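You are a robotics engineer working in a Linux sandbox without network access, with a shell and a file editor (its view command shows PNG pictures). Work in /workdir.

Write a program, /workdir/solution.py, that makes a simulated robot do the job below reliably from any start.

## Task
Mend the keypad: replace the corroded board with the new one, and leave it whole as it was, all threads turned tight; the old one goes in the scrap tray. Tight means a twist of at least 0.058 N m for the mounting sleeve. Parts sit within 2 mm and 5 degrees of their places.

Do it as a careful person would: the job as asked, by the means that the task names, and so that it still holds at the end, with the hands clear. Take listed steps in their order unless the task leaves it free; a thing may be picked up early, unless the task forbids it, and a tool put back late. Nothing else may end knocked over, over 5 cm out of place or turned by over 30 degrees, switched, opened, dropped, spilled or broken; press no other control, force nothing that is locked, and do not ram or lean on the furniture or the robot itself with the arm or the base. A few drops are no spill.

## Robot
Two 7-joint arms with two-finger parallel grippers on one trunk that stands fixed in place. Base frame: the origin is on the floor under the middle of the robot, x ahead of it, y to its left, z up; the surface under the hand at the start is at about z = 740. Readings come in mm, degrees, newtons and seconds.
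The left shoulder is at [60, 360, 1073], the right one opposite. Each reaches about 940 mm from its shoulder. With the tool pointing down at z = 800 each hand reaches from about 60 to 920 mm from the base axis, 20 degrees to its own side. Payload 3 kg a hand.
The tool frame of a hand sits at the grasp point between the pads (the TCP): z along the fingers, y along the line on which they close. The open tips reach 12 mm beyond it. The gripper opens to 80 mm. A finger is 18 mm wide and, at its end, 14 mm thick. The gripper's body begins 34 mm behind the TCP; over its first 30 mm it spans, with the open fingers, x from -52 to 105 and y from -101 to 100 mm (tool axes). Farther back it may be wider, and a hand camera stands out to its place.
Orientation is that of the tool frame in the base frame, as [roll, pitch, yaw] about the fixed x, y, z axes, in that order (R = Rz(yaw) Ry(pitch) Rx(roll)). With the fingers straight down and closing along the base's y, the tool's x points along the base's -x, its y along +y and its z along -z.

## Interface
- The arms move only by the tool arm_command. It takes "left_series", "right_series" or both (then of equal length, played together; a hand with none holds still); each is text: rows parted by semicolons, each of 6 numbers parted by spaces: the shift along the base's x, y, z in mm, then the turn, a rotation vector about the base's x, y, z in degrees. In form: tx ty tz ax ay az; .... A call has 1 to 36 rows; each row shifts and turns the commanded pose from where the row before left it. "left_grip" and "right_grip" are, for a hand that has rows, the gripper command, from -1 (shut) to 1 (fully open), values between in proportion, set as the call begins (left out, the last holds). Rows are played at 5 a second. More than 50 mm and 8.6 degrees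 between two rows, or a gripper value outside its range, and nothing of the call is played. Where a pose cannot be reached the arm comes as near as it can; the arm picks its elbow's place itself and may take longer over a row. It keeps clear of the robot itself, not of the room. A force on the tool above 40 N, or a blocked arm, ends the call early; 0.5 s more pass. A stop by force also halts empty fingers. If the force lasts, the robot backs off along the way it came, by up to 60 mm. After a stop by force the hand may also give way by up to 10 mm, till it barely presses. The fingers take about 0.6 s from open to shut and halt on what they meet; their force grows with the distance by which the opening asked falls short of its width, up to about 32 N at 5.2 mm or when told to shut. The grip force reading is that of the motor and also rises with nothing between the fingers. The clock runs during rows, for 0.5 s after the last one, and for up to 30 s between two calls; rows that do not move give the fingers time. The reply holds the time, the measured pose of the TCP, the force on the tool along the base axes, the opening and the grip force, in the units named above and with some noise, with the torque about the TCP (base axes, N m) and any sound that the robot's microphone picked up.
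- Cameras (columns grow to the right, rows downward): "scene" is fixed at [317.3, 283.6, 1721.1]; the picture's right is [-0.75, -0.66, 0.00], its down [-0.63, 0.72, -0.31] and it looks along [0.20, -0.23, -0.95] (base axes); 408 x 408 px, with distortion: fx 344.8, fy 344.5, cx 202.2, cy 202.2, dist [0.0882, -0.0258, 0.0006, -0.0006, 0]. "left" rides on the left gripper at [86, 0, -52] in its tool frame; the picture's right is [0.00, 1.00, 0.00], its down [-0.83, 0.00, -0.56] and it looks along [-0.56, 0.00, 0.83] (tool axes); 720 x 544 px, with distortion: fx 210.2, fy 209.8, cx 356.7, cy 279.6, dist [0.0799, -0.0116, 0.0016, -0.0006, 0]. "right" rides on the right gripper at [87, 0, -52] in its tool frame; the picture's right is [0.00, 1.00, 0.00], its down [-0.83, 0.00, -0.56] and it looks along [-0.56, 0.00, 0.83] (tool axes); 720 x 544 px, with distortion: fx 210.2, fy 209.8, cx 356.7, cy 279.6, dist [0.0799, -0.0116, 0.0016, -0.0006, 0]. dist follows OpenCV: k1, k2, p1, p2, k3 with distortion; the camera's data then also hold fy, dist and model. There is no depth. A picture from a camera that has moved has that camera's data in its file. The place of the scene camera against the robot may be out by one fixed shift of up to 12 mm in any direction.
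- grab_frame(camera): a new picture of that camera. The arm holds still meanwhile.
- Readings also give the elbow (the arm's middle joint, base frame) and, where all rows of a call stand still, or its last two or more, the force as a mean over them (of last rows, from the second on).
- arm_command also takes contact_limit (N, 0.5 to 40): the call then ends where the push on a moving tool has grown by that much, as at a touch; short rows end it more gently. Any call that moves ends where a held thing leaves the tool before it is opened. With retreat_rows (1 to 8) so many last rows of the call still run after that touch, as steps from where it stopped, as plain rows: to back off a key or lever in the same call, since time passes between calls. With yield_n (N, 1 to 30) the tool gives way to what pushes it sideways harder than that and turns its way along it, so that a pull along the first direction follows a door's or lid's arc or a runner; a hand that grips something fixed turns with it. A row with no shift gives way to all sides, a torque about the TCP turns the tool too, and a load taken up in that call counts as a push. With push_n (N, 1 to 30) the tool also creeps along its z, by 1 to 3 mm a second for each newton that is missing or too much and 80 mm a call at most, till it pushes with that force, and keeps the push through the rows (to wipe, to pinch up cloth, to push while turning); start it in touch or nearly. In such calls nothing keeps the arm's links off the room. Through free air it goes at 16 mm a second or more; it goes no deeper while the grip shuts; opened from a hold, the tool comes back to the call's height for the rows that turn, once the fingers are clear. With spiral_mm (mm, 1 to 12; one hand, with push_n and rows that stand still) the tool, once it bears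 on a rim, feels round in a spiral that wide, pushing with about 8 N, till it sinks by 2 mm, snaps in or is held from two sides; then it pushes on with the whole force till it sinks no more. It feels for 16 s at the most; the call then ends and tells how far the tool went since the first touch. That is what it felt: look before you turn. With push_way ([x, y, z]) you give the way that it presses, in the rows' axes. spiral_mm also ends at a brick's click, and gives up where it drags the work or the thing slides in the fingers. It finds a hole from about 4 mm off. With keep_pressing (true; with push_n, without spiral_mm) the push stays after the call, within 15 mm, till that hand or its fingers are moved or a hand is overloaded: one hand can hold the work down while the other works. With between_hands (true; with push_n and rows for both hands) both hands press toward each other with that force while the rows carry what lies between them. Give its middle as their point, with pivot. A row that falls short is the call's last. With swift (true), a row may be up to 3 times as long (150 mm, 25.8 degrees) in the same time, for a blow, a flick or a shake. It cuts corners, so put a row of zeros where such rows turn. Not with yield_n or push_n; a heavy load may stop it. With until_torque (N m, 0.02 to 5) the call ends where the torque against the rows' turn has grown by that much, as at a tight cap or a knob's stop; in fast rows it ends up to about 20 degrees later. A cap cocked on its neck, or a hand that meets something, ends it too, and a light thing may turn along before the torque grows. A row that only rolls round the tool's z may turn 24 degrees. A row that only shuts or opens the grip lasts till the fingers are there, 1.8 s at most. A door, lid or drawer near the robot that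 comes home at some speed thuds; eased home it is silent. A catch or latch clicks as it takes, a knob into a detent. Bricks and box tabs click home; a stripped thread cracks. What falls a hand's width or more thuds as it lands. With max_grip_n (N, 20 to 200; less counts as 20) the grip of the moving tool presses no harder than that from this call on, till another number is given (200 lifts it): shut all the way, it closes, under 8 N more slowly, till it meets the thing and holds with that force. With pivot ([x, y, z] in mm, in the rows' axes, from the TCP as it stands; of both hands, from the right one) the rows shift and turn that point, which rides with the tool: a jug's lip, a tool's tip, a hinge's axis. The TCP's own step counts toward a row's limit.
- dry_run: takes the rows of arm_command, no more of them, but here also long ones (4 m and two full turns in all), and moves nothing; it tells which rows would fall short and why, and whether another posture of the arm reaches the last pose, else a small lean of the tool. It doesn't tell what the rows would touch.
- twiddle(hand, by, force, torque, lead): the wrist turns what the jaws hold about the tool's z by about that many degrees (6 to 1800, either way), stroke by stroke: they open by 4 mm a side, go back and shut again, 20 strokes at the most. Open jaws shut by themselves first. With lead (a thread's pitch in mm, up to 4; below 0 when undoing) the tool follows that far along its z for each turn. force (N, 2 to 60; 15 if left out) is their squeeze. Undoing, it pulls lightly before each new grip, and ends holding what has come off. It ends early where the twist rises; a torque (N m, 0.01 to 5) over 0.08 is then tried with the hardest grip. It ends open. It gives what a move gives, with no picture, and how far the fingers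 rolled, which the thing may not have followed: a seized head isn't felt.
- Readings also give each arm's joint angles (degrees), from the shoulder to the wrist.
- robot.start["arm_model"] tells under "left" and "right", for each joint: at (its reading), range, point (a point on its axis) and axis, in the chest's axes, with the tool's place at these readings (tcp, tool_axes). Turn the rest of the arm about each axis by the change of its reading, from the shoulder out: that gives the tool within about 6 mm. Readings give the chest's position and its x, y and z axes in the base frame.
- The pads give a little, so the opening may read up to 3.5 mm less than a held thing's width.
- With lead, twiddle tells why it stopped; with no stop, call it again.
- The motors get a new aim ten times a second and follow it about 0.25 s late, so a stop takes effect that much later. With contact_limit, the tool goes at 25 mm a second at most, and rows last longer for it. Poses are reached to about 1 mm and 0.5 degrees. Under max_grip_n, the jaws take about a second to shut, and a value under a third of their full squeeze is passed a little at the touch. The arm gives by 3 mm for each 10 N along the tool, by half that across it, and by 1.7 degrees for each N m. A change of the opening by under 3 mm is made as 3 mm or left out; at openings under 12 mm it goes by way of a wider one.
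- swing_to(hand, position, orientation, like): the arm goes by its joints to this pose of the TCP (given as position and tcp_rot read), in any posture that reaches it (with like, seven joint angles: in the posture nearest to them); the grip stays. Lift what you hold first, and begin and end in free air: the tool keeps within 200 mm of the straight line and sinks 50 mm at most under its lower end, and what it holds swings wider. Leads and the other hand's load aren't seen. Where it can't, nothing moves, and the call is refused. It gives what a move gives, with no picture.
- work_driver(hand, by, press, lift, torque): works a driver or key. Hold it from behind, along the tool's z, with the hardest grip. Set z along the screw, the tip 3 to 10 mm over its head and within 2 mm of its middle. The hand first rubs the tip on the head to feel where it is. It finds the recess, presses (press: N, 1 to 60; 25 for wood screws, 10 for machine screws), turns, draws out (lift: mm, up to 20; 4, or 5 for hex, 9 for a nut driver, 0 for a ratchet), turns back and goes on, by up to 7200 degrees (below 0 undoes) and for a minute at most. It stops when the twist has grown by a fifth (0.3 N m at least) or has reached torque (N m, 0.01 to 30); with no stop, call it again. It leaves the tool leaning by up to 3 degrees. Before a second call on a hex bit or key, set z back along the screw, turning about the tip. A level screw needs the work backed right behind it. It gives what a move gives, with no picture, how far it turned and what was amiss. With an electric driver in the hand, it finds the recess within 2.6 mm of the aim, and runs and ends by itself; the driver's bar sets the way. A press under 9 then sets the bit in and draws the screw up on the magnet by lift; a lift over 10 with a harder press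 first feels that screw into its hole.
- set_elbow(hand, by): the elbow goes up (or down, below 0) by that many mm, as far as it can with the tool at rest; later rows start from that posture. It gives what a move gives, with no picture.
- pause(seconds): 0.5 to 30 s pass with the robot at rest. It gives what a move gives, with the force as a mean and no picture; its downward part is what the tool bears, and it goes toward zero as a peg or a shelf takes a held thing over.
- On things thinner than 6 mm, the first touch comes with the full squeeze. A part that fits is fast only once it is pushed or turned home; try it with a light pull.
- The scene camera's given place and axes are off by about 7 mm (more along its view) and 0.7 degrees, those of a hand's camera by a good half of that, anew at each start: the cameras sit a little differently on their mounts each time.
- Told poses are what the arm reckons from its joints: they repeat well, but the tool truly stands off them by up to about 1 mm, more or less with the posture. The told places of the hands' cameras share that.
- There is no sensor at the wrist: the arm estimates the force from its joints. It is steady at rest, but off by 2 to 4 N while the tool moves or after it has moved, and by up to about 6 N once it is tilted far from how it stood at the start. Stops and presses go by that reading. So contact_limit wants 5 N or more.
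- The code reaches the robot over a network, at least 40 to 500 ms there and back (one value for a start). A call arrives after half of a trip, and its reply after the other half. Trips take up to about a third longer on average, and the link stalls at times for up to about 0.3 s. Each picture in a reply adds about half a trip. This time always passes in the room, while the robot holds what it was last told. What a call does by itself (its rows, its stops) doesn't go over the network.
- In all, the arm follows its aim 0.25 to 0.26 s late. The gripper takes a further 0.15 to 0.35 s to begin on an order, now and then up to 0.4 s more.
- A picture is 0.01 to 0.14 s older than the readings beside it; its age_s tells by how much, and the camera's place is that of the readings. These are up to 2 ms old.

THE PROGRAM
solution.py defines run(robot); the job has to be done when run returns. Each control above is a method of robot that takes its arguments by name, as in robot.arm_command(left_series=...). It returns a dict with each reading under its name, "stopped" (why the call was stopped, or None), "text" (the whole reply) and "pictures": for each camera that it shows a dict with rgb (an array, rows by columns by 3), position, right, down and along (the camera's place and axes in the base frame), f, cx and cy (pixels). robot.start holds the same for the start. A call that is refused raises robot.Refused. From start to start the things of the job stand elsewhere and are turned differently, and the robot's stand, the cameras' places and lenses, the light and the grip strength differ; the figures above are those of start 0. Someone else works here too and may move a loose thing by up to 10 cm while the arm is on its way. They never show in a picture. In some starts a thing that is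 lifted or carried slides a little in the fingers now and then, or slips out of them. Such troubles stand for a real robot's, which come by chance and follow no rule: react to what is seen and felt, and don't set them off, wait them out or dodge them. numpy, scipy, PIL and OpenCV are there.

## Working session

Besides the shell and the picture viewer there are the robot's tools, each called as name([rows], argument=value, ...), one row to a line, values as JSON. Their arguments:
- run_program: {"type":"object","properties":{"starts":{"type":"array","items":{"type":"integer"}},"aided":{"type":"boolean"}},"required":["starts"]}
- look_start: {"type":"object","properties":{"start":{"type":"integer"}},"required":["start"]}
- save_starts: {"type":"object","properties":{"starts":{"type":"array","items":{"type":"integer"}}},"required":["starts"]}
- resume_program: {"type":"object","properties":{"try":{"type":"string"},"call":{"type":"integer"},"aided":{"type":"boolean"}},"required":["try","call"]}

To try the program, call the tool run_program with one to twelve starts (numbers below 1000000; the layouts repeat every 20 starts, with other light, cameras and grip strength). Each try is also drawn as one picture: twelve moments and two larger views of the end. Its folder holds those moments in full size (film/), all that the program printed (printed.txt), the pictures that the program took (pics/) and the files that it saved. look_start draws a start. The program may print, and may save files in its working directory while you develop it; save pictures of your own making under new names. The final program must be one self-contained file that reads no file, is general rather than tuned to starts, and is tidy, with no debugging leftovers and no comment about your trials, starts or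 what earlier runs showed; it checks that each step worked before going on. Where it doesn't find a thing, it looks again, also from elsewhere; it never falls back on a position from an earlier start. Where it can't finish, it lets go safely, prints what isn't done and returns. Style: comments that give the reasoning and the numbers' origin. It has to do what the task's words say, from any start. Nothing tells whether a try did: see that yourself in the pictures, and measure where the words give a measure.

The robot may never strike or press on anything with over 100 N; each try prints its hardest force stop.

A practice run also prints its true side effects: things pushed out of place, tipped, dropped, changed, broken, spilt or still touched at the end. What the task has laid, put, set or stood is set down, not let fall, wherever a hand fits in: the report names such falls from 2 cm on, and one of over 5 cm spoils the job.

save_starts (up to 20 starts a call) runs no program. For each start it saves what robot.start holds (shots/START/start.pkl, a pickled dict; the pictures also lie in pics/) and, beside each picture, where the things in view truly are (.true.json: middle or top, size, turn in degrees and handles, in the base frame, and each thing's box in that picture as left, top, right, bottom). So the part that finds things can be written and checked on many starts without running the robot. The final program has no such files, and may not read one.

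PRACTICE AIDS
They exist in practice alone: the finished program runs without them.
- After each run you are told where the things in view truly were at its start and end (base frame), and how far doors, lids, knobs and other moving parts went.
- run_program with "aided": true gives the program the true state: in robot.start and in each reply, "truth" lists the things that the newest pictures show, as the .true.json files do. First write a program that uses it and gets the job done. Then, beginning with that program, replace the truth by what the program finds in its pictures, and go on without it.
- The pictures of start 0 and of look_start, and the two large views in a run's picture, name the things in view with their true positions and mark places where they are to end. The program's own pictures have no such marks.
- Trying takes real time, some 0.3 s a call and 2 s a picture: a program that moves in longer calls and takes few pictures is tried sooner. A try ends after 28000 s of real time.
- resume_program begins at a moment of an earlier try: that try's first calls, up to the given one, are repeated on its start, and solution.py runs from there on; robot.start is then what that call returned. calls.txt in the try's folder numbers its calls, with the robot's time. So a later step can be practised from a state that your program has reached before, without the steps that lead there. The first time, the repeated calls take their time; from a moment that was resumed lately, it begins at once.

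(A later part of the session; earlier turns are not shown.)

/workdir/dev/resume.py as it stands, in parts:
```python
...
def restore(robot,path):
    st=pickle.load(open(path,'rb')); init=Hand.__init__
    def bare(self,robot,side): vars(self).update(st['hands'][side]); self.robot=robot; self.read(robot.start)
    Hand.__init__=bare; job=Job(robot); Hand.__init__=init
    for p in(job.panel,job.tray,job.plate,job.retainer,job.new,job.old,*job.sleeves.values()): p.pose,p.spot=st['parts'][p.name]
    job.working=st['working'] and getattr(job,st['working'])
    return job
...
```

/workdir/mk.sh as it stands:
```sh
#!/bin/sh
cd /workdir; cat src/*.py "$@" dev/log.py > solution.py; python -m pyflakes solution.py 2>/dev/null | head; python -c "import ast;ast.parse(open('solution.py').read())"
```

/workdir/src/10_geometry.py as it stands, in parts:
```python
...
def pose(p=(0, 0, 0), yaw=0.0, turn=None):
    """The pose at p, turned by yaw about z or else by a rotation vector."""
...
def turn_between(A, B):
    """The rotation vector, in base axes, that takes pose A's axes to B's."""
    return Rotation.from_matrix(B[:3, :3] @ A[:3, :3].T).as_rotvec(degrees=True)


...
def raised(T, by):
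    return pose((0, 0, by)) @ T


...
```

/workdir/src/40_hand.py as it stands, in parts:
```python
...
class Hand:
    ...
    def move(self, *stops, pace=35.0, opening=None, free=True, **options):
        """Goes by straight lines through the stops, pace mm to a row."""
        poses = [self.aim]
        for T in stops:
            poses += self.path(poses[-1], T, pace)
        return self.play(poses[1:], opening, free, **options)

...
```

```bash
cd /workdir && cat src/10_geometry.py src/20_vision.py
```

```text
from contextlib import suppress

import cv2
import numpy as np
from scipy.spatial.transform import Rotation


# ---------------------------------------------------------------- geometry
# Poses are 4 x 4 matrices, lengths are mm and angles degrees.

def pose(p=(0, 0, 0), yaw=0.0, turn=None):
    """The pose at p, turned by yaw about z or else by a rotation vector."""
    T = np.eye(4)
    vector = (0, 0, yaw) if turn is None else turn
    T[:3, :3] = Rotation.from_rotvec(vector, degrees=True).as_matrix()
    T[:3, 3] = p
    return T


inv = np.linalg.inv


def apply(T, points):
    return np.asarray(points, float) @ T[:3, :3].T + T[:3, 3]


def turn_between(A, B):
    """The rotation vector, in base axes, that takes pose A's axes to B's."""
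    return Rotation.from_matrix(B[:3, :3] @ A[:3, :3].T).as_rotvec(degrees=True)


def moved(step):
    """The pose made of a shift, step[:3], and a rotation vector, step[3:]."""
    return pose(step[:3], turn=step[3:])


def yaw_of(T):
    return float(np.degrees(np.arctan2(-T[0, 1], T[1, 1])))


def tilt_of(T):
    return float(np.degrees(np.arccos(np.clip(T[2, 2], -1, 1))))


def raised(T, by):
    return pose((0, 0, by)) @ T


def at_height(T, z):
    return raised(T, z - T[2, 3])


def levelled(T):
    return pose(T[:3, 3], yaw_of(T))


def apart(A, B):
    """The distance between two poses as seen from above."""
    return float(np.hypot(*(A[:2, 3] - B[:2, 3])))


def wrap(angle, period=360.0):
    return (angle + period / 2) % period - period / 2


def unit(v):
    v = np.asarray(v, float)
    return v / np.maximum(np.linalg.norm(v, axis=-1, keepdims=True), 1e-9)


def rect(x0, x1, y0, y1):
    """Outlines run anticlockwise, seen from above."""
    return np.array([(x0, y0), (x1, y0), (x1, y1), (x0, y1)], float)


def ring(x, y, radius, sides=16):
    a = np.arange(sides) * 2 * np.pi / sides
    return np.c_[x + radius * np.cos(a), y + radius * np.sin(a)]


def rounded(half_x, half_y, radius):
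    points = []
    for k, (sx, sy) in enumerate(((1, 1), (-1, 1), (-1, -1), (1, -1))):
        a = np.radians(90 * k + np.linspace(0, 90, 5))
        points += list(np.c_[sx * (half_x - radius) + radius * np.cos(a),
                             sy * (half_y - radius) + radius * np.sin(a)])
    return np.array(points)


# ---------------------------------------------------------------- seeing
# Things are placed by laying their known edges onto the edges of a picture.

# What tells an edge's inner side from its outer one, as weights of R, G, B.
LIGHT = np.array([1, 1, 1]) / 3
DARK = -LIGHT
GREEN = np.array([-0.7, 1.0, -0.3])
ORANGE = np.array([0.6, -0.1, -0.5])
YELLOW = np.array([0.4, 0.3, -0.7])
BLUE = np.array([-0.7, -0.3, 1.0])
RED = np.array([0.8, -0.5, -0.3])
EITHER = np.zeros(3)    # any change of colour will do


def stroke(a, b, colour, step):
    """Points along an edge, each with the edge's direction and its colour."""
    a, b = np.asarray(a, float), np.asarray(b, float)
    count = max(1, int(np.linalg.norm(b - a) / step))
    at = (np.arange(count) + 0.5) / count
    return np.c_[a + np.outer(at, b - a), np.tile(np.r_[unit(b - a), colour], (count, 1))]


class Shape:
    """Edges to look for, and convex solids that may hide them."""

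    def __init__(self):
        self.fixed = np.zeros((0, 9))
        self.solids, self.bodies = [], []

    def line(self, a, b, colour, step=1.5):
        """An edge with the given colour on its left, going from a to b."""
        self.fixed = np.vstack([self.fixed, stroke(a, b, colour, step)])
        return self

    def outline(self, corners, z, colour, step=1.5):
        for a, b in zip(corners, np.roll(corners, -1, axis=0)):
            self.line((*a, z), (*b, z), colour, step)
        return self

    def solid(self, corners, z0, z1):
        """A prism, kept as the planes that bound it."""
        side = np.roll(corners, -1, axis=0) - corners
        out = unit(np.c_[side[:, 1], -side[:, 0], np.zeros(len(side))])
        normals = np.vstack([out, (0, 0, 1), (0, 0, -1)])
        offsets = np.r_[(out[:, :2] * corners).sum(axis=1), z1, -z0]
        self.solids.append((normals, offsets))
        return self

    def body(self, corners, z0, z1, colour, step=1.5):
        """A prism of one colour all over, which shows by its silhouette."""
        self.bodies.append((corners, z0, z1, colour, step))
        return self.solid(corners, z0, z1)

    def edges(self, eye):
        """Points, directions and colours of the edges as seen from eye."""
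        found = [self.fixed]
        for corners, z0, z1, colour, step in self.bodies:
            ends = np.roll(corners, -1, axis=0)
            side, sight = ends - corners, eye[:2] - corners
            faces = side[:, 1] * sight[:, 0] > side[:, 0] * sight[:, 1]
            # A side that faces the eye ends at its foot, any other at its top.
            level = np.where(faces, z0 if eye[2] > z0 else z1, z1 if eye[2] > z0 else z0)
            for a, b, z, then in zip(corners, ends, level, np.roll(level, -1)):
                found.append(stroke((*a, z), (*b, z), colour, step))
                if abs(then - z) > step:
                    found.append(stroke((*b, z), (*b, then), colour, step))
        found = np.vstack(found)
        return found[:, :3], found[:, 3:6], found[:, 6:]

    def hides(self, points, eye, grow=-0.15):
        """Which points lie behind a solid. Solids are shrunk a little by
        default, lest they hide their own edges."""
        hidden = np.zeros(len(points), bool)
        for normals, offsets in self.solids:
            room = offsets + grow - points @ normals.T
            rate = (eye - points) @ normals.T
            at = room / np.where(np.abs(rate) < 1e-9, 1e-9, rate)
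            enter = np.where(rate < -1e-9, at, 0).max(axis=1)
            leave = np.where(rate >= -1e-9, at, 1).min(axis=1)
            hidden |= enter < leave
        return hidden


def gripper(opening):
    """The pads' edges and the hand's bulk, in the hand's frame (see Hand).
    All sizes are measured in the hand cameras' pictures."""
    shape = Shape()
    for side in (1, -1):
        for ends in (((-9.1, 7.5, -9.15), (-9.1, 0.5, -9.15)), ((-9.1, 9.26, 5.2), (-9.1, 9.26, -8.8)),
                     ((6.7, 8.2, 5.65), (-7.3, 8.2, 5.65)), ((8.5, 1, 5.55), (8.5, 7.5, 5.55))):
            a, b = (np.add(p, (0, opening / 2, 0)) * (1, side, 1) for p in ends[::side])
            shape.line(a, b, DARK, 1.0)
        for inner, outer, half, z0, z1 in ((-0.5, 14, 8.8, -9, 5.5), (7, 20, 8.4, 5.5, 14), (11, 27, 10, 14, 40)):
            across = sorted((side * (opening / 2 + inner), side * (opening / 2 + outer)))
            shape.solid(rect(-half, half, *across), z0, z1)
    return shape.solid(rect(-28, 28, -105, 105), 36, 100)


def camera_pose(picture):
    T = pose(picture["position"])
    axes = np.c_[picture["right"], picture["down"], picture["along"]]
    T[:3, :3] = Rotation.from_matrix(axes).as_matrix()
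    return T


class View:
    """One picture from a hand's camera, with that hand's pose and opening."""

    def __init__(self, picture, hand, mount, opening):
        self.hand, self.camera, self.fingers = hand, hand @ mount, gripper(opening)
        self.K = np.array([[picture["f"], 0, picture["cx"]],
                           [0, picture.get("fy", picture["f"]), picture["cy"]], [0, 0, 1]])
        self.dist = np.array(picture.get("dist", np.zeros(5)), float)
        # Most of what is seen is the grey bench: making that a neutral 128
        # takes out exposure and colour cast.
        rgb = np.asarray(picture["rgb"], np.float32)
        few = rgb[:int(0.65 * len(rgb)):4, ::4].reshape(-1, 3)
        grey = few[(np.ptp(few, axis=1) < 0.3 * few.max(axis=1)) & (few.max(axis=1) > 50)]
        gain = 128 / np.median(grey, axis=0) if len(grey) > 200 else np.ones(3)
        self.image = cv2.GaussianBlur(rgb * gain.astype(np.float32), (0, 0), 0.6)

    @property
    def eye(self):
        return self.camera[:3, 3]

    def project(self, points):
        """Pixels of points in the base frame; NaN outside the field of view."""
        q = apply(inv(self.camera), points)
        z = np.where(q[..., 2] > 1, q[..., 2], np.nan)
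        x, y = q[..., 0] / z, q[..., 1] / z
        k1, k2, p1, p2, k3 = self.dist
        r = x * x + y * y
        r = np.where(r < 3.5, r, np.nan)    # farther out the lens model folds back
        g = 1 + r * (k1 + r * (k2 + r * k3))
        return np.stack([self.K[0, 0] * (x * g + 2 * p1 * x * y + p2 * (r + 2 * x * x)) + self.K[0, 2],
                         self.K[1, 1] * (y * g + p1 * (r + 2 * y * y) + 2 * p2 * x * y) + self.K[1, 2]], -1)

    def sample(self, pixels):
        at = np.nan_to_num(pixels, nan=-10).astype(np.float32)
        return cv2.remap(self.image, at[..., 0], at[..., 1], cv2.INTER_LINEAR,
                         borderMode=cv2.BORDER_REPLICATE)

    def inside(self, pixels, margin=4):
        rows, columns = self.image.shape[:2]
        u, v = pixels[..., 0], pixels[..., 1]
        return (u > margin) & (v > margin) & (u < columns - margin) & (v < rows - margin)

    def screened(self, points, screens=()):
        """Which points the fingers hide, or other shapes at their poses."""
        hidden = np.zeros(len(points), bool)
        for shape, T in ((self.fingers, self.hand), *screens):
            hidden |= shape.hides(apply(inv(T), points), apply(inv(T), self.eye), 0.7)
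        return hidden

    def edges(self, shape, T, screens=()):
        """The shape's edges that this view can show with the shape at T."""
        eye = apply(inv(T), self.eye)
        points, along, colour = shape.edges(eye)
        keep = self.inside(self.project(apply(T, points)))
        if shape is not self.fingers:
            keep &= ~shape.hides(points, eye) & ~self.screened(apply(T, points), screens)
        return points[keep], along[keep], colour[keep]


def step_height(fall, colour):
    """How much of a fall of colour across an edge is of the kind expected."""
    return np.where(colour.any(axis=-1), (fall * colour).sum(axis=-1), 0.4 * np.linalg.norm(fall, axis=-1))


class Match:
    """A shape's visible edge points and how far the picture's edges lie off them."""

    def __init__(self, view, shape, T, reach, screens=()):
        self.points, along, colour = view.edges(shape, T, screens)
        self.pixel, self.count = view.project(apply(T, self.points)), len(self.points)
        self.normal, self.off, self.weight = np.zeros((0, 2)), np.zeros(0), np.zeros(0)
        if not self.count:
            return
        tangent = np.nan_to_num(unit(view.project(apply(T, self.points + 0.1 * along)) - self.pixel))
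        self.normal = np.c_[-tangent[:, 1], tangent[:, 0]]
        # Colour profiles across the edge, in half pixels, three side by side.
        steps = np.arange(-reach - 1, reach + 1.01, 0.5)
        across = self.pixel[:, None] + steps[:, None] * self.normal[:, None]
        profile = sum(view.sample(across + side * tangent[:, None]) for side in (-1, 0, 1)) / 3
        fall, steps = profile[:, :-2] - profile[:, 2:], steps[1:-1]
        strength = step_height(fall, colour[:, None])
        # The clearest step wins, with a leaning to the nearest.
        middle = strength[:, 1:-1]
        peak = (middle >= strength[:, :-2]) & (middle > strength[:, 2:])
        worth = np.where(peak, np.sqrt(np.maximum(middle, 0)) * np.exp(-(steps[1:-1] / reach) ** 2), 0)
        k, n = worth.argmax(axis=1) + 1, np.arange(self.count)
        # Grain makes steps of up to about 2 grey levels.
        self.weight = np.clip((strength[n, k] - 2) / 5, 0, 1) * (worth.max(axis=1) > 0)
        # Colour is blurred more than brightness, so the whole change places the edge.
        change = np.linalg.norm(fall, axis=-1)
        near = np.clip(k[:, None] + np.arange(-2, 3), 1, len(steps) - 2)
        k = near[n, change[n[:, None], near].argmax(axis=1)]
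        a, b, c = change[n, k - 1], change[n, k], change[n, k + 1]
        self.off = steps[k] + 0.25 * np.clip((c - a) / np.maximum(2 * b - a - c, 1e-6), -1, 1)

    def hits(self, within=0.9):
        return float((np.minimum(1, 2 * self.weight) * (np.abs(self.off) < within)).sum())


def adjust(terms, stiffness, reaches, screens=()):
    """Least squares over a few numbers x. terms(x) lists (view, shape, pose),
    and stiffness (pixels for each unit) ties x to zero. Edges are sought anew
    at each reach (pixels), and those far off the rest are dropped."""
    x = np.zeros(len(stiffness))
    prior = np.diag(np.square(stiffness))
    for reach in reaches:
        matches = [Match(view, shape, T, reach, screens) for view, shape, T in terms(x)]

        def shifts(x):
            return np.nan_to_num(np.concatenate([
                ((view.project(apply(T, m.points)) - m.pixel) * m.normal).sum(axis=1)
                for (view, _, T), m in zip(terms(x), matches)]))

        off = np.concatenate([m.off for m in matches])
        weight = np.concatenate([m.weight for m in matches])
        J = np.stack([shifts(x + d) / 0.01 for d in 0.01 * np.eye(len(x))], axis=1)
        step = np.zeros(len(x))
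        for width in (1.0, 0.7, 0.5, 0.4):
            w = weight / (1 + ((off - J @ step) / (0.6 * width * reach)) ** 2) ** 2
            step = np.linalg.solve(J.T @ (w[:, None] * J) + prior, J.T @ (w * off) - prior @ x)
        x = x + step
    return x


# How freely a pose may give in a fit: along and about the thing's x, y and z.
LEVEL = (0.1, 0.1, 3, 20, 20, 0.1)
LOOSE = (0.1, 0.1, 0.3, 0.1, 0.1, 0.1)
WIDE, NEAR = (10, 8, 6, 4, 3, 2, 2), (5, 4, 3, 2, 2)


def fit(views, shape, T, stiffness=LEVEL, reaches=NEAR, screens=()):
    """The pose near T that suits the views, and the share of edges found there."""
    T = T @ moved(adjust(lambda x: [(view, shape, T @ moved(x)) for view in views], stiffness, reaches, screens))
    matches = [Match(view, shape, T, 2, screens) for view in views]
    return T, sum(m.hits() for m in matches) / max(25, sum(m.count for m in matches))


def best_shift(view, shape, T, shifts, gap=3.0):
    """A coarse search: of the given shifts of T, the one at which the colours
    on the two sides of the edges, gap pixels out, differ most as they should."""
    points, along, colour = view.edges(shape, T)
    if len(points) < 10:
        return 0.0, T
    some = slice(None, None, 1 + len(points) // 120)
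    placed = apply(T, points[some])
    tangent = unit(view.project(apply(T, points[some] + 0.1 * along[some])) - view.project(placed))
    normal = gap * np.c_[-tangent[:, 1], tangent[:, 0]]
    pixels = view.project(placed + shifts[:, None])
    height = step_height(view.sample(pixels - normal) - view.sample(pixels + normal), colour[some])
    score = np.clip(height, -10, 20).mean(axis=1)
    return score.max(), pose(shifts[score.argmax()]) @ T


def lattice(*axes):
    """Every point that takes one value from each axis, as an array of rows."""
    return np.stack(np.meshgrid(*axes, indexing="ij"), -1).reshape(-1, len(axes)).astype(float)


class Plan:
    """A view redrawn from straight above, true for things at the height z."""
    CELL = 2.0
    XS, YS = np.arange(150, 960, CELL), np.arange(-640, 760, CELL)

    def __init__(self, view, z):
        self.view = view
        self.points = lattice(self.XS, self.YS, [z]).reshape(len(self.XS), len(self.YS), 3)
        pixels = view.project(self.points)
        self.seen = view.inside(pixels)
        hsv = cv2.cvtColor(np.maximum(view.sample(pixels), 1), cv2.COLOR_RGB2HSV)
        self.hue, self.saturation, self.value = hsv.transpose(2, 0, 1)

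    def tinted(self, tint):
        hue, spread, saturation, value = tint
        return (self.seen & (np.abs(wrap(self.hue - hue)) <= spread)
                & (self.saturation >= saturation[0]) & (self.saturation <= saturation[1])
                & (self.value >= value[0]) & (self.value <= value[1]))

    def spots(self, tint, area):
        """The middles of patches of this tint whose area (mm2) is in the range."""
        mask = cv2.morphologyEx(self.tinted(tint).astype(np.uint8), cv2.MORPH_CLOSE, np.ones((3, 3)))
        count, labels, stats, _ = cv2.connectedComponentsWithStats(mask)
        middles = []
        for k in range(1, count):
            if area[0] <= stats[k, cv2.CC_STAT_AREA] * self.CELL ** 2 <= area[1]:
                patch = self.points[labels == k]
                middles.append(np.r_[cv2.minAreaRect(patch[:, :2].astype(np.float32))[0], patch[0, 2]])
        return middles

    def room(self, taken):
        """A test whether a rectangle (pose, half sizes) shows bare bench all over
        and misses the outlines in taken."""
        bare = self.seen & (self.saturation < 0.25) & (self.value > 70) & (self.value < 195)
        bare = cv2.morphologyEx(bare.astype(np.uint8), cv2.MORPH_CLOSE, np.ones((2, 2)))
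        for corners in taken:
            cv2.fillConvexPoly(bare, self.cells(corners)[:, ::-1], 0)

        def free(T, half):
            spread = lattice(*(np.linspace(-h, h, int(h / 2) + 1) for h in half), [0])
            rows, columns = self.cells(apply(T, spread)).T
            return bool(bare[rows, columns].all())
        return free

    def cells(self, points):
        at = np.round((points[:, :2] - (self.XS[0], self.YS[0])) / self.CELL)
        return np.clip(at, 0, (len(self.XS) - 1, len(self.YS) - 1)).astype(np.int32)
```

```bash
cd /workdir && cat dev/trace.py dev/log.py dev/resume.py sec.sh t22.py; ls runs | tail -30; ls dev
```

```text
# ======== dev tracing
_NAMES={'left sleeve':'mounting sleeve','right sleeve':'mounting sleeve','back plate':'plate','retainer':'retainer','new board':'new board','corroded board':'corroded','scrap tray':'tray'}
def _truth_near(part,T):
    c=[t for t in _TRUTH[0] if 'centre' in t and _NAMES.get(part.name,'?') in t['name']]
    if not c or T is None: return [(t['centre'],t['yaw'],t['tilt']) for t in c]
    t=min(c,key=lambda t:np.linalg.norm(np.array(t['centre'])-T[:3,3])); return (t['centre'],t['yaw']+90,t['tilt'])
def _trace(name,fmt):
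    f=getattr(Job,name)
    def g(self,*a,**k):
        r=f(self,*a,**k); note('   ##',name,fmt(self,r,*a,**k)); return r
    setattr(Job,name,g)
_sh=lambda T:'None' if T is None else show(T)
_trace('recognise',lambda s,r,view,part,T,*a,**k:'%s exp %s got %s q%.2f T%s'%(part.name,_sh(T),_sh(r),_Q[0],_truth_near(part,T)))
_ch=Job.check_hold
def _check_hold(self,hand,part):
    was=self.held
    try: return _ch(self,hand,part)
    finally:
        t=_truth_near(part,hand.pose@was); true=''
        if isinstance(t,tuple):
            mid={'back plate':7.75,'retainer':5.2}.get(part.name,15 if part.period==60 else 6)
            true='true-est %s yaw %.0f tilt %d'%((inv(hand.pose)[:3,:3]@(t[0]-apply(hand.pose@self.held,(0,0,mid)))).round(1),wrap(t[1]-yaw_of(hand.pose@self.held),part.period),t[2])
        note('   ## hold',part.name,'was',_sh(was),'now',_sh(self.held),true)
Job.check_hold=_check_hold
_trace('track_panel',lambda s,r,*a,**k:'%s %s q%.2f'%(r,_sh(s.panel.pose),_Q[0]))
_trace('seek',lambda s,r,part,*a,**k:'%s %s T%s'%(part.name,_sh(part.pose),_truth_near(part,part.pose)))
_trace('reserve',lambda s,r,hand,part,*a:_sh(inv(s.panel.pose)@part.spot))
_trace('calibrate',lambda s,r,hand:'%s %s'%(_sh(s.panel.pose),hand.offset[:2,3]))
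_Q=[0]; _fit=fit
def fit(*a,**k):
    r=_fit(*a,**k); _Q[0]=r[1]; return r
_steps=Job.steps
def _logged(self):
    def wrapd(name,part,step):
        def go():
            note('=====',name,_N[0]); 
            robot=self.left.robot; self.left.robot=self.right.robot=None
            r=[self.left.reply,self.right.reply]; self.left.reply=self.right.reply=None
            pickle.dump(_state(self),open('state_%d.pkl'%_N[0],'wb'))
            self.left.robot=self.right.robot=robot; self.left.reply,self.right.reply=r
            return step()
        return name,part,go
    return [wrapd(*s) for s in _steps(self)]
def _state(job):
    return dict(hands={h.side:{k:v for k,v in vars(h).items() if k not in('robot','reply')} for h in(job.left,job.right)},
                parts={p.name:(p.pose,p.spot) for p in(job.panel,job.tray,job.plate,job.retainer,job.new,job.old,*job.sleeves.values())},working=job.working and job.working.side)
Job.steps=_logged


# ======== dev logging
import pickle, sys, traceback
np.set_printoptions(precision=2,suppress=True,linewidth=220)
_LOG=open('log.txt','w'); _VIEWS=[]; _TRUTH=[[]]; _N=[0]
def note(*a): print(*a,file=_LOG,flush=True)
def show(T): return '%s y%.2f t%s'%(T[:3,3],yaw_of(T),np.degrees(T[:2,2]).round(1))
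def _where(k=2):
    f=sys._getframe(k); names=[]
    while f and len(names)<9:
        n=f.f_code.co_name
        if n not in('play','_call','<module>','_look','run','_run','read','<listcomp>','<genexpr>','<lambda>'): names.append(n)
        if n in('run','_run'): break
        f=f.f_back
    return '<'.join(names[:4])
class _Spy:
    def __init__(s,robot): s._r=robot; s.start=robot.start; s.Refused=robot.Refused; _TRUTH[0]=robot.start.get('truth',[])
    def __getattr__(s,name):
        f=getattr(s._r,name)
        def _call(**kw):
            r=f(**kw); _N[0]+=1
            if name=='grab_frame': s.pic=r['pictures'][kw['camera']]; _TRUTH[0]=r.get('truth',[]); return r
            if name=='dry_run': note(_N[0],'dry',r['text'][:200]); return r
            side=kw.get('hand') or ('left' if 'left_series' in kw else 'right')
            extra=[l.replace('the force on the tool ','')[:110] for l in r['text'].split('\n') if not l.startswith(('left_','right_','chest','time','left joints','right joints','truth','stops so far'))]
            if 'unclip' in _where(): extra.append(('L',r['left_position'],r['left_wrist_force']))
            rows=kw.get(side+'_series','').count(';')+1
            opt={k:round(v,2) if isinstance(v,float) else v for k,v in kw.items() if not k.endswith('series')}
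            note(_N[0],'t%.0f'%r['time'],_where(),side[0],name if name!='arm_command' else 'r%d'%rows,opt or '',r[side+'_position'],'y%.1f'%wrap(r[side+'_tcp_rot'][2]-180),'w',r[side+'_gripper_width'],'g',r[side+'_grasp_force'],'F',r[side+'_wrist_force'],'J',[round(r[side+'_joint angles'][k]) for k in (0,2,6)],extra or '')
            return r
        return _call
_plain_look=Hand.look
def _look(self):
    v=_plain_look(self)
    _VIEWS.append(dict(n=_N[0],tag=_where(),side=self.side,hand=v.hand,mount=self.mount,w=self.opening,at=np.array(self.robot.pic['position']),truth=_TRUTH[0]))
    pickle.dump(_VIEWS,open('views.pkl','wb')); note(_N[0],'look',len(_VIEWS)-1,_where(),self.side[0])
    return v
Hand.look=_look
def tget(name): return [t for t in _TRUTH[0] if t['name']==name and 'centre' in t]
def tr(*names):
    for t in _TRUTH[0]:
        if 'centre' in t and any(n in t['name'] for n in names): note('    T',t['name'],t['centre'],t['yaw'],t['tilt'])
_run=run
def run(robot):
    try: _run(_Spy(robot))
    except Exception: note(traceback.format_exc()); print(traceback.format_exc()[-160:])


# ======== dev resume
def restore(robot,path):
    st=pickle.load(open(path,'rb')); init=Hand.__init__
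    def bare(self,robot,side): vars(self).update(st['hands'][side]); self.robot=robot; self.read(robot.start)
    Hand.__init__=bare; job=Job(robot); Hand.__init__=init
    for p in(job.panel,job.tray,job.plate,job.retainer,job.new,job.old,*job.sleeves.values()): p.pose,p.spot=st['parts'][p.name]
    job.working=st['working'] and getattr(job,st['working'])
    return job
def dry(hand,*stops):
    told=[T@inv(hand.offset) for T in (hand.aim,)+stops]
    rows=[np.r_[B[:3,3]-A[:3,3],turn_between(A,B)] for A,B in zip(told,told[1:])]
    r=hand.robot._r.dry_run(**{hand.side+'_series':'; '.join(' '.join('%.3f'%v for v in row) for row in rows)})
    return r['text']
#!/bin/sh
# sec.sh run 'from' 'to' : shortened log section
sed -n "/===== $2/,/===== ${3:-zzzz}/p" /workdir/runs/$1/log.txt | sed -E 's/<(go|g|action|attempt)//g; s/; the commanded pose.*//; s/changed by as much as was asked/touch/; s/stopped in row/stop/; s/ \((left|right) hand\)//; s/, /,/g; s/(left|right)_grip/grip/' | cut -c1-${W:-230}
import re,sys,glob
for run in sys.argv[1:]:
    L=open(f'/workdir/runs/{run}/log.txt').read().split('\n')
    def P(l):
        m=re.search(r'\[([-\d.]+), ([-\d.]+), ([-\d.]+)\] y\S+ w (\S+) g (\S+) F \[([-\d.]+), ([-\d.]+), ([-\d.]+)\]',l); return [float(v) for v in m.groups()]
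    un=[l for l in L if re.match(r'\d+ t\d+ (move|shut<grip)<unclip',l) and ' r r1' in l]
    s=' '.join('%.0f%s'%(P(l)[7],'POP' if 'pop' in l else '') for l in un)
    cl=[l for l in L if re.match(r'\d+ t\d+ move<clip',l)]
    z0=P(cl[0])[2] if cl else 0
    print(run[4:],'g',P(un[0])[4] if un else '','pull',s,'| push',' '.join('%.0f/%.0f%s'%(P(l)[7],10*(z0-P(l)[2]),'SNAP' if 'snap' in l else '') for l in cl))
008_start6
008_start9
009_start0
009_start1
009_start2
009_start3
010_start3
011_start3
012_start0
012_start1
012_start12
012_start2
012_start3
012_start5
013_start12
013_start2
013_start3
013_start7
014_start0
014_start1
014_start10
014_start11
014_start12
014_start2
014_start4
014_start5
014_start6
014_start7
014_start8
014_start9
cal0.pkl
cal1.pkl
e1.py
e2.py
e3.py
e4.py
e5.py
lib0.py
lib1.py
log.py
m0r.pkl
mounts.pkl
resume.py
trace.py
x1.py
x2.py
x_common.py
```

```bash
cd /workdir && python t22.py 013_start3 $(cd runs; ls -d 014_*) | cut -c1-260; ./sec.sh 014_start5 'put back the retainer' 'put back the back' | cut -c1-200
```

```text
start3 g 38.9 pull -0 -1 -5 -7 -11 -0POP | push 1/0 3/1 5/2 6/2 8/3 10/3 11/8 10/9 12/12 15/15SNAP 0/13
start0 g 32.2 pull -1 -4 -6 -10 -0POP | push 2/0 4/0 6/1 7/1 9/1 12/2 13/4 14/6 14/17SNAP 3/15
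start1 g 38.3 pull 1POP -1 -4 -8 -10 -14 0POP | push 3/0 4/1 7/-2 8/-1 10/0 12/2 12/3 13/11SNAP 2/10
start10 g 32.0 pull 1POP 3 0 1 | push 5/0 7/1 9/2 13/3 14/5 16/10 16/11 20/15SNAP 6/15
start11 g 43.5 pull -1POP -0 -3 -4 | push 0/0 2/2 4/4 6/5 8/2 10/2 12/3 14/5 15/11SNAP -1/11
start12 g 44.1 pull 3 1 -2 -7 -1POP | push 3/0 5/2 8/3 10/6 12/10 12/11 15/11 18/11 20/12 23/15SNAP 3/14
start2 g 41.2 pull 2 -1 -3 -7 1POP | push 2/0 4/1 6/3 8/4 9/4 11/5 14/9 15/11 15/11 18/13SNAP 1/13
start4 g 34.1 pull -0POP -1 -2 -2 | push 3/0 5/1 8/1 8/2 10/2 13/4 14/6 14/7 17/8 20/14SNAP 2/12
start5 g 41.0 pull 3 1 -3 -5 -10 -11 -0POP 1 -1 -2 -2 | push 4/0 7/2 8/2 11/2 11/3 13/5 15/5 16/5 17/7 20/8 23/9 23/9 25/9 27/9 30/10 30/10 36/10 7/2 7/2 5/-3 7/-2 9/-2 11/-1 12/-1 15/2 17/4 16/4 17/7 20/8 22/9 24/10 26/10 29/10 29/10 32/10 34/11 38/11 38/11 4
start6 g 37.6 pull 3 1 -2 -7 0POP | push 3/0 5/1 7/2 9/2 10/8 12/13 14/13 16/14 19/14 20/14 22/16 24/19 24/20 27/20 31/23SNAP 4/23
start7 g 29.1 pull 4 0 -5 4POP | push 4/0 7/1 9/2 11/4 12/8 12/11 14/12 17/13 18/15 21/17 23/19 22/19 24/20 30/23SNAP 3/22
start8 g 42.0 pull 1 -1 -6 -8 2POP | push 5/0 7/1 10/2 13/2 14/4 16/3 16/4 18/5 20/7 23/13SNAP 2/11
start9 g 37.7 pull -1 -3 -5 -9 -12 -0POP | push 2/0 5/0 6/1 8/1 9/2 10/2 12/4 14/6 15/7 16/14SNAP 1/13
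===== put back the retainer 166
167 t397 move<travel<approach<fetch r r1  [644.2,-70.1,827.8] y-180.0 w 29.0 g 0.1 F [-1.9,3.3,2.4] J [-8,38,-131] 
168 t401 move<travel<approach<fetch r r14 {'grip': -0.28} [542.6,61.5,783.3] y90.3 w 29.0 g 0.1 F [-1.4,1.4,2.9] J [20,22,-33] 
169 look 47 approach<fetch<mount<fit_retainer r
   ## recognise retainer exp [545.14  36.24 740.14] y0.42 t[-0.  0.] got [545.    36.06 740.08] y0.45 t[-0. -0.] q0.92 T([546.0,36.0,745.0],1.0,0)
170 t402 moverip<fetch<mount r r1  [542.7,60.8,768.3] y90.3 w 29.0 g 0.1 F [-0.4,1.6,1.8] J [21,21,-33] 
171 t403 move<feelrip<fetch r r5 {'contact_limit': 7} [542.8,60.8,755.3] y90.4 w 29.0 g 0.0 F [-0.5,1.0,2.8] J [21,20,-32] 
172 t404 shutrip<fetch<mount r r1 {'max_grip_n': 200,'grip': -1.0} [542.8,60.8,755.3] y90.4 w 21.0 g 41.0 F [-0.6,1.2,2.7] J [21,20,-32] 
173 t406 move<feel<fetch<mount r r6 {'contact_limit': 15} [542.4,60.9,773.3] y90.4 w 21.0 g 41.3 F [0.5,1.8,-0.8] J [21,21,-33] 
174 t407 move<fetch<mount<fit_retainer r r2  [542.6,60.6,799.1] y90.3 w 21.0 g 41.4 F [-1.0,0.0,0.0] J [20,23,-34] 
175 look 48 check_hold<_check_hold<fetch<mount r
   ## hold retainer was [-23.98  -2.   -15.22] y-90.00 t[0. 0.] now [-24.41  -2.18 -15.25] y-89.53 t[-0.5 -0.2] true-est [ 0.7 -0.1 -0.2] yaw 0 tilt 0
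176 t411 move<carry<insert<mount r r15  [643.2,-44.6,794.3] y89.5 w 21.0 g 41.2 F [-0.2,0.7,2.5] J [10,20,-46] 
177 look 49 check_hold<_check_hold<insert<mount r
   ## hold retainer was [-24.41  -2.18 -15.25] y-89.53 t[-0.5 -0.2] now [-24.4   -2.15 -15.16] y-89.58 t[-0.5 -0.2] true-est [1.  0.2 0.3] yaw 0 tilt 1
   ## track_panel True [643.85   0.39 739.91] y-0.15 t[ 0. -0.] q1.00
178 t412 move<settle<insert<mount r r1  [641.7,-44.1,785.1] y89.5 w 21.0 g 40.7 F [1.1,1.1,1.5] J [10,20,-46] 
179 t414 move<feel<insert<mount r r6 {'contact_limit': 6.0} [642.3,-44.1,773.1] y89.5 w 21.0 g 41.1 F [-0.1,-0.3,2.2] J [10,20,-46] ["stop 6: touch
180 t415 move<clip<mount<fit_retainer r r1  [642.0,-44.3,773.1] y89.5 w 21.0 g 40.7 F [2.3,-0.6,4.2] J [10,20,-46] 
181 t416 move<clip<mount<fit_retainer r r1  [642.1,-44.2,772.9] y89.5 w 21.0 g 41.5 F [0.6,-1.1,6.6] J [10,20,-46] 
182 t416 move<clip<mount<fit_retainer r r1  [642.0,-44.2,772.9] y89.5 w 21.0 g 41.3 F [2.2,-1.4,8.0] J [10,20,-46] 
183 t417 move<clip<mount<fit_retainer r r1  [642.3,-44.1,772.9] y89.5 w 21.0 g 40.9 F [-1.0,-2.5,10.7] J [10,20,-46] 
184 t418 move<clip<mount<fit_retainer r r1  [642.3,-44.1,772.8] y89.5 w 21.0 g 40.6 F [0.3,-2.6,11.3] J [10,20,-46] 
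185 t419 move<clip<mount<fit_retainer r r1  [642.4,-44.1,772.6] y89.5 w 21.0 g 41.6 F [-0.4,-3.2,13.3] J [10,20,-46] 
186 t419 move<clip<mount<fit_retainer r r1  [642.5,-44.1,772.6] y89.4 w 21.0 g 41.1 F [-0.6,-3.6,14.9] J [11,20,-46] 
187 t420 move<clip<mount<fit_retainer r r1  [642.5,-44.1,772.6] y89.4 w 21.0 g 41.1 F [-2.0,-3.9,16.3] J [11,20,-46] 
188 t421 move<clip<mount<fit_retainer r r1  [642.5,-44.0,772.4] y89.5 w 21.0 g 41.1 F [-2.2,-4.1,17.2] J [11,20,-46] 
189 t422 move<clip<mount<fit_retainer r r1  [642.5,-44.0,772.3] y89.5 w 21.0 g 40.9 F [-3.4,-4.8,20.5] J [11,20,-46] 
190 t423 move<clip<mount<fit_retainer r r1  [642.6,-44.0,772.2] y89.5 w 21.0 g 41.0 F [-5.1,-5.9,23.3] J [11,20,-46] 
191 t423 move<clip<mount<fit_retainer r r1  [642.6,-44.0,772.2] y89.5 w 21.0 g 40.5 F [-3.2,-5.1,22.7] J [11,20,-46] 
192 t424 move<clip<mount<fit_retainer r r1  [642.7,-44.0,772.2] y89.5 w 21.0 g 40.9 F [-4.5,-5.7,24.8] J [10,20,-46] 
193 t425 move<clip<mount<fit_retainer r r1  [642.7,-44.0,772.2] y89.5 w 21.0 g 40.9 F [-5.7,-6.4,27.2] J [10,20,-46] 
194 t426 move<clip<mount<fit_retainer r r1  [642.8,-44.0,772.1] y89.6 w 21.0 g 40.8 F [-8.0,-7.8,30.5] J [10,20,-46] 
195 t426 move<clip<mount<fit_retainer r r1  [642.8,-44.0,772.1] y89.6 w 21.0 g 40.8 F [-6.9,-6.9,30.3] J [10,20,-46] 
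196 t427 move<clip<mount<fit_retainer r r1  [642.9,-44.0,772.1] y89.6 w 21.0 g 40.9 F [-9.7,-9.3,36.0] J [10,20,-46] 
197 t429 move<clip<mount<fit_retainer r r1  [643.5,-44.0,772.9] y89.6 w 21.0 g 40.6 F [-3.2,-2.1,6.8] J [10,20,-46] ['stop 1: passed its limit at 40 N (the readings are from after the stop); the comma
198 t429 move<clip<mount<fit_retainer r r1  [643.5,-44.0,772.9] y89.6 w 21.0 g 41.0 F [-3.1,-2.4,6.7] J [10,20,-46] 
199 t431 open<let_go<clip<mount r r1 {'grip': -0.28} [643.2,-43.9,773.3] y89.7 w 29.0 g 0.0 F [0.0,0.1,0.6] J [10,20,-46] 
200 t432 move<let_go<clip<mount r r2  [643.8,-44.5,799.2] y89.7 w 29.0 g 0.1 F [-0.9,0.1,1.0] J [10,21,-47] 
201 t433 move<let_go<put_aside r r2  [643.7,-44.2,827.7] y89.6 w 29.0 g 0.0 F [-1.3,0.8,0.8] J [9,22,-48] 
===== put back the retainer 201
202 t434 move<travel<approach<fetch r r1 {'grip': -0.28} [641.4,-44.7,799.4] y89.7 w 29.0 g 0.0 F [0.0,-0.1,-0.9] J [9,21,-47] 
203 look 50 approach<fetch<mount<fit_retainer r
   ## recognise retainer exp [643.67 -69.61 756.91] y-0.15 t[0. 0.] got [644.33 -69.37 758.26] y-0.09 t[-0. -0.] q0.93 T([645.0,-69.0,763.0],0.0,0)
204 t439 move<unclip<fetch<mount l r19 {'grip': 0.4} [644.9,48.6,798.1] y-89.9 w 56.0 g 0.2 F [-0.2,-2.2,-1.1] J [1,26,-72] [('L',[644.9,48.6,798.1],[-0.2,-2.2,-1.1])]
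205 t441 move<feel<unclip<fetch l r8 {'contact_limit': 6.0} [644.9,48.9,782.3] y-90.4 w 56.0 g 0.2 F [-0.6,-2.6,1.1] J [1,26,-73] ["stop 8: touch
206 t443 unclip<fetch<mount<fit_retainer l r8 {'push_n': 30,'push_way': [-0.001,-0.42,-0.91],'keep_pressing': True} [645.2,47.4,780.7] y-90.4 w 56.0 g 0.2 F [-13.0,14.4,26.8] J [2,25,-72] [('L',[645.2
207 look 51 unclip<fetch<mount<fit_retainer r
   ## recognise retainer exp [644.33 -69.37 758.26] y-0.09 t[-0. -0.] got [644.14 -70.36 758.1 ] y-0.07 t[-0. -0.] q0.93 T([645.0,-70.0,763.0],0.0,0)
208 t444 moverip<unclip<fetch r r1  [641.7,-45.1,786.4] y89.7 w 29.0 g 0.0 F [0.6,0.5,1.4] J [10,21,-47] [('L',[645.2,47.4,780.8],[-13.0,14.0,26.6])]
209 t446 move<feelrip<unclip r r5 {'contact_limit': 7} [641.5,-45.6,773.5] y89.7 w 29.0 g 0.1 F [0.9,1.1,1.3] J [10,20,-47] [('L',[645.2,47.3,780.8],[-12.9,14.3,26.4])]
210 t447 shutrip<unclip<fetch r r1 {'max_grip_n': 200,'grip': -1.0} [642.9,-45.5,773.5] y89.6 w 21.0 g 41.2 F [4.5,1.7,1.4] J [10,20,-47] [('L',[645.2,47.3,780.7],[-12.9,14.3,26.7])]
211 t448 move<unclip<fetch<mount r r1  [643.0,-45.5,774.6] y89.6 w 21.0 g 41.0 F [7.0,2.4,-0.9] J [10,20,-47] [('L',[645.2,47.3,780.7],[-13.3,14.4,27.1])]
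212 t449 move<unclip<fetch<mount r r1  [642.8,-45.6,775.6] y89.6 w 21.0 g 41.2 F [7.1,2.8,-1.7] J [10,20,-47] [('L',[645.2,47.3,780.7],[-13.2,14.3,26.9])]
213 t450 move<unclip<fetch<mount r r1  [642.9,-45.5,777.3] y89.6 w 21.0 g 41.0 F [7.4,2.4,-1.8] J [10,20,-47] [('L',[645.2,47.3,780.8],[-13.1,14.3,26.7])]
214 t454 move<unclip<fetch<mount l r20  [512.9,396.3,878.2] y0.1 w 56.0 g 0.1 F [-0.9,-1.7,-2.0] J [-12,8,-4] [('L',[512.9,396.3,878.2],[-0.9,-1.7,-2.0])]
215 t456 move<feel<fetch<mount r r6 {'contact_limit': 15} [641.9,-44.9,794.9] y89.7 w 21.0 g 41.0 F [0.7,1.2,0.4] J [9,21,-47] 
216 t457 move<fetch<mount<fit_retainer r r1  [642.3,-45.4,809.0] y89.6 w 21.0 g 41.3 F [0.9,2.7,-0.6] J [9,22,-48] 
217 look 52 check_hold<_check_hold<fetch<mount r
   ## hold retainer was [-24.08  -2.   -15.4 ] y-90.00 t[0. 0.] now [-24.62  -2.19 -15.13] y-89.85 t[-0.6  0.1] true-est [ 0.9 -0.7 -0.1] yaw 0 tilt 0
218 t458 move<carry<insert<mount r r3  [641.6,-43.9,794.2] y89.7 w 21.0 g 41.1 F [-0.7,2.1,1.2] J [10,21,-47] 
219 look 53 check_hold<_check_hold<insert<mount r
   ## hold retainer was [-24.62  -2.19 -15.13] y-89.85 t[-0.6  0.1] now [-24.68  -2.18 -15.2 ] y-89.85 t[-0.2  0.2] true-est [ 0.5 -0.4 -0.5] yaw 0 tilt 1
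   ## track_panel True [643.5   -0.52 739.79] y-0.08 t[ 0. -0.] q1.00
220 t459 move<settle<insert<mount r r1  [641.1,-44.7,784.9] y89.7 w 21.0 g 41.0 F [-0.3,1.6,1.7] J [10,20,-47] 
221 t461 move<feel<insert<mount r r6 {'contact_limit': 6.0} [642.1,-45.1,773.4] y89.6 w 21.0 g 40.6 F [0.5,2.0,4.2] J [10,20,-47] ["stop 6: touch
222 t462 move<clip<mount<fit_retainer r r1  [642.1,-45.2,773.4] y89.6 w 21.0 g 40.7 F [2.8,2.3,4.9] J [10,20,-47] 
223 t463 move<clip<mount<fit_retainer r r1  [642.1,-45.1,773.3] y89.6 w 21.0 g 40.9 F [2.3,2.1,6.6] J [10,20,-47] 
224 t463 move<clip<mount<fit_retainer r r1  [642.1,-45.1,773.3] y89.6 w 21.0 g 41.5 F [2.0,1.7,8.6] J [10,20,-47] 
225 t464 move<clip<mount<fit_retainer r r1  [642.2,-45.0,773.2] y89.6 w 21.0 g 40.5 F [1.2,0.6,10.7] J [10,20,-47] 
226 t465 move<clip<mount<fit_retainer r r1  [642.4,-44.8,773.2] y89.6 w 21.0 g 40.8 F [0.3,0.7,12.5] J [10,20,-47] 
227 t466 move<clip<mount<fit_retainer r r1  [642.5,-44.8,772.9] y89.6 w 21.0 g 41.7 F [-0.9,-0.1,15.0] J [10,20,-47] 
228 t466 move<clip<mount<fit_retainer r r1  [642.7,-44.7,772.7] y89.6 w 21.0 g 41.2 F [-2.4,-1.0,17.2] J [10,20,-47] 
229 t467 move<clip<mount<fit_retainer r r1  [642.8,-44.5,772.7] y89.6 w 21.0 g 41.0 F [-1.8,-0.2,16.2] J [10,20,-47] 
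230 t468 move<clip<mount<fit_retainer r r1  [642.9,-44.4,772.4] y89.6 w 21.0 g 40.4 F [-0.5,0.4,17.0] J [10,20,-47] 
231 t469 move<clip<mount<fit_retainer r r1  [643.0,-44.4,772.3] y89.6 w 21.0 g 40.9 F [-1.0,0.2,19.8] J [10,20,-47] 
232 t470 move<clip<mount<fit_retainer r r1  [643.0,-44.4,772.2] y89.6 w 21.0 g 40.7 F [-1.6,-0.2,21.6] J [10,20,-47] 
233 t470 move<clip<mount<fit_retainer r r1  [643.0,-44.4,772.1] y89.6 w 21.0 g 40.8 F [-3.2,-1.3,24.4] J [10,20,-47] 
234 t471 move<clip<mount<fit_retainer r r1  [643.0,-44.4,772.1] y89.6 w 21.0 g 41.0 F [-4.3,-1.2,26.3] J [10,20,-47] 
235 t472 move<clip<mount<fit_retainer r r1  [643.1,-44.3,772.1] y89.6 w 21.0 g 41.1 F [-4.6,-2.0,28.9] J [10,20,-47] 
236 t473 move<clip<mount<fit_retainer r r1  [643.1,-44.3,772.1] y89.7 w 21.0 g 41.1 F [-4.6,-2.5,28.9] J [10,20,-47] 
237 t474 move<clip<mount<fit_retainer r r1  [643.2,-44.3,772.1] y89.7 w 21.0 g 40.9 F [-7.2,-2.8,32.4] J [10,20,-47] 
238 t474 move<clip<mount<fit_retainer r r1  [643.2,-44.2,772.0] y89.7 w 21.0 g 41.0 F [-7.7,-3.7,34.4] J [10,20,-47] 
239 t475 move<clip<mount<fit_retainer r r1  [643.3,-44.2,772.0] y89.7 w 21.0 g 40.9 F [-9.0,-4.5,38.0] J [10,20,-47] 
240 t476 move<clip<mount<fit_retainer r r1  [643.4,-44.1,772.0] y89.7 w 21.0 g 40.8 F [-8.3,-4.2,37.8] J [10,20,-47] 
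241 t477 move<clip<mount<fit_retainer r r1  [643.3,-44.4,771.8] y89.7 w 21.2 g 41.4 F [-0.6,1.5,4.2] J [10,20,-47] ['heard: snap']
242 t478 open<let_go<mount<fit_retainer r r1 {'grip': -0.27} [643.3,-44.4,772.0] y89.8 w 29.2 g 0.2 F [-0.3,2.0,3.4] J [10,20,-47] 
243 t479 move<let_go<mount<fit_retainer r r2  [642.9,-44.3,799.2] y89.7 w 29.2 g 0.0 F [-0.7,0.2,1.1] J [9,21,-48] 
244 look 54 confirm<mount<fit_retainer r
   ## recognise retainer exp [643.4  -70.52 756.79] y-0.08 t[0. 0.] got [644.31 -69.3  757.06] y-0.21 t[-0. -0.] q0.94 T([645.0,-69.0,762.0],0.0,0)
===== put back the back plate 244
```

```bash
cd /workdir && cat > dev/x3.py <<'EOF'


RATE=0.15
def run(robot):
    job=restore(robot,'/workdir/runs/014_start5/state_166.pkl'); h=job.right; h.aim=h.pose; h.sounds=''
    ax=job.panel.pose[:3,0]; T0=h.pose
    for k in range(18):
        T=raised(h.aim,-1.0); T[:3,:3]=pose(turn=RATE*ax)[:3,:3]@T[:3,:3]
        s=h.move(T,free=False)
        F=np.array(h.reply['right_wrist_force']); M=np.array(h.reply['right_moment'])
        print(k,F,M,'lever y %.0f x %.0f'%(1000*M[0]/F[2],-1000*M[1]/F[2]),(h.place-T0[:3,3]).round(1),turn_between(T0,h.pose).round(2),h.sounds)
        if s or 'snap' in h.sounds or F[2]>34: break
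EOF
./mk.sh dev/trace.py dev/resume.py dev/x3.py; ls runs/014_start5 | head -30
```

```text
calls.txt
film
film.png
log.txt
pics
printed.txt
solution.py
state_0.pkl
state_121.pkl
state_141.pkl
state_166.pkl
state_201.pkl
state_24.pkl
state_244.pkl
state_265.pkl
state_291.pkl
state_46.pkl
state_70.pkl
state_88.pkl
views.pkl
```

resume_program(try="014_start5", call=179, aided=true)

```text
start 5: the program ran to its end; ended at 423 s after 11 calls; force stops 0; side effects: keypad retainer is still touched; picture: runs/015_start5/film.png
truly, at the start (base frame, mm): new board middle [641.0, -261.0, 754.0], turned -149.0 degrees; panel back plate middle [645.0, 0.0, 776.0], turned -90.0 degrees; mounting sleeve middle [645.0, 112.0, 784.0], turned -90.0 degrees; mounting sleeve middle [645.0, -132.0, 784.0], turned -90.0 degrees; scrap tray top [635.0, 290.0, 743.0], turned -90.0 degrees; spares rest middle [655.0, -307.0, 746.0], turned -59.0 degrees; scrap tray middle [635.0, 290.0, 754.0], turned -90.0 degrees; returned keypad panel middle [645.0, 0.0, 766.0], turned -90.0 degrees; keypad leaflet middle [858.0, 129.0, 873.0], turned -76.0 degrees
truly, at the end (base frame, mm): new board middle [644.0, -70.0, 761.0], turned -90.0 degrees; panel back plate middle [464.0, 151.0, 748.0], turned -90.0 degrees; board retainer middle [645.0, -69.0, 762.0], turned -90.0 degrees; mounting sleeve middle [553.0, 151.0, 755.0], turned -90.0 degrees; mounting sleeve middle [554.0, -70.0, 755.0], turned 90.0 degrees; scrap tray top [635.0, 290.0, 743.0], turned -90.0 degrees; returned keypad panel middle [645.0, 1.0, 766.0], turned -90.0 degrees; scrap tray middle [635.0, 290.0, 754.0], turned -90.0 degrees; spares rest middle [655.0, -307.0, 746.0], turned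 -59.0 degrees; keypad leaflet middle [858.0, 129.0, 873.0], turned -76.0 degrees
0 [1.6 0.1 3.2] [-0.06  0.04 -0.04] lever y -19 x -12 [-0.4 -0.4 -0. ] [ 0.3 -0.1  0. ] 
1 [0.1 0.1 5.9] [-0.09  0.08 -0.06] lever y -15 x -14 [-0.4 -0.3 -0.1] [ 0.3 -0.1  0. ] 
2 [-0.2 -0.6  7.8] [-0.09  0.08 -0.04] lever y -12 x -10 [-0.1 -0.1 -0.1] [ 0.3 -0.1  0. ] 
3 [ 1.  -0.7  9.4] [-0.07  0.07 -0.01] lever y -7 x -7 [-0.2 -0.1 -0.2] [ 0.6  -0.21  0.  ] 
4 [-0.1 -1.2 11. ] [0.03 0.09 0.01] lever y 3 x -8 [-0.2 -0.1 -0.3] [ 0.7  -0.21  0.  ] 
5 [-0.8 -1.8 13.6] [-0.04  0.1   0.01] lever y -3 x -7 [-0.1 -0.1 -0.4] [ 0.7  -0.21  0.  ] 
6 [-1.2 -2.1 16. ] [-0.14  0.2   0.  ] lever y -9 x -12 [ 0.1 -0.2 -0.5] [ 1.   -0.31  0.  ] 
7 [-2.2 -2.6 17.6] [-0.13  0.19 -0.03] lever y -7 x -11 [ 0.2 -0.2 -0.5] [ 1.   -0.31  0.  ] 
8 [-3.9 -2.8 20.2] [-0.2   0.15 -0.03] lever y -10 x -7 [ 0.3 -0.3 -0.9] [ 1.2  -0.21  0.  ] 
9 [-3.6 -3.2 19.8] [-0.17  0.11 -0.04] lever y -9 x -6 [ 0.3 -0.3 -1. ] [ 1.2  -0.11  0.  ] 
10 [-5.7 -6.8 22.8] [ 0.02  0.23 -0.03] lever y 1 x -10 [ 0.2 -0.4 -1.6] [ 1.6  -0.21  0.1 ] heard: snap
```

```bash
cd /workdir && sed -i 's/^RATE=.*/RATE=0.3/' dev/x3.py && ./mk.sh dev/trace.py dev/resume.py dev/x3.py
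```

```text
(no output)
```

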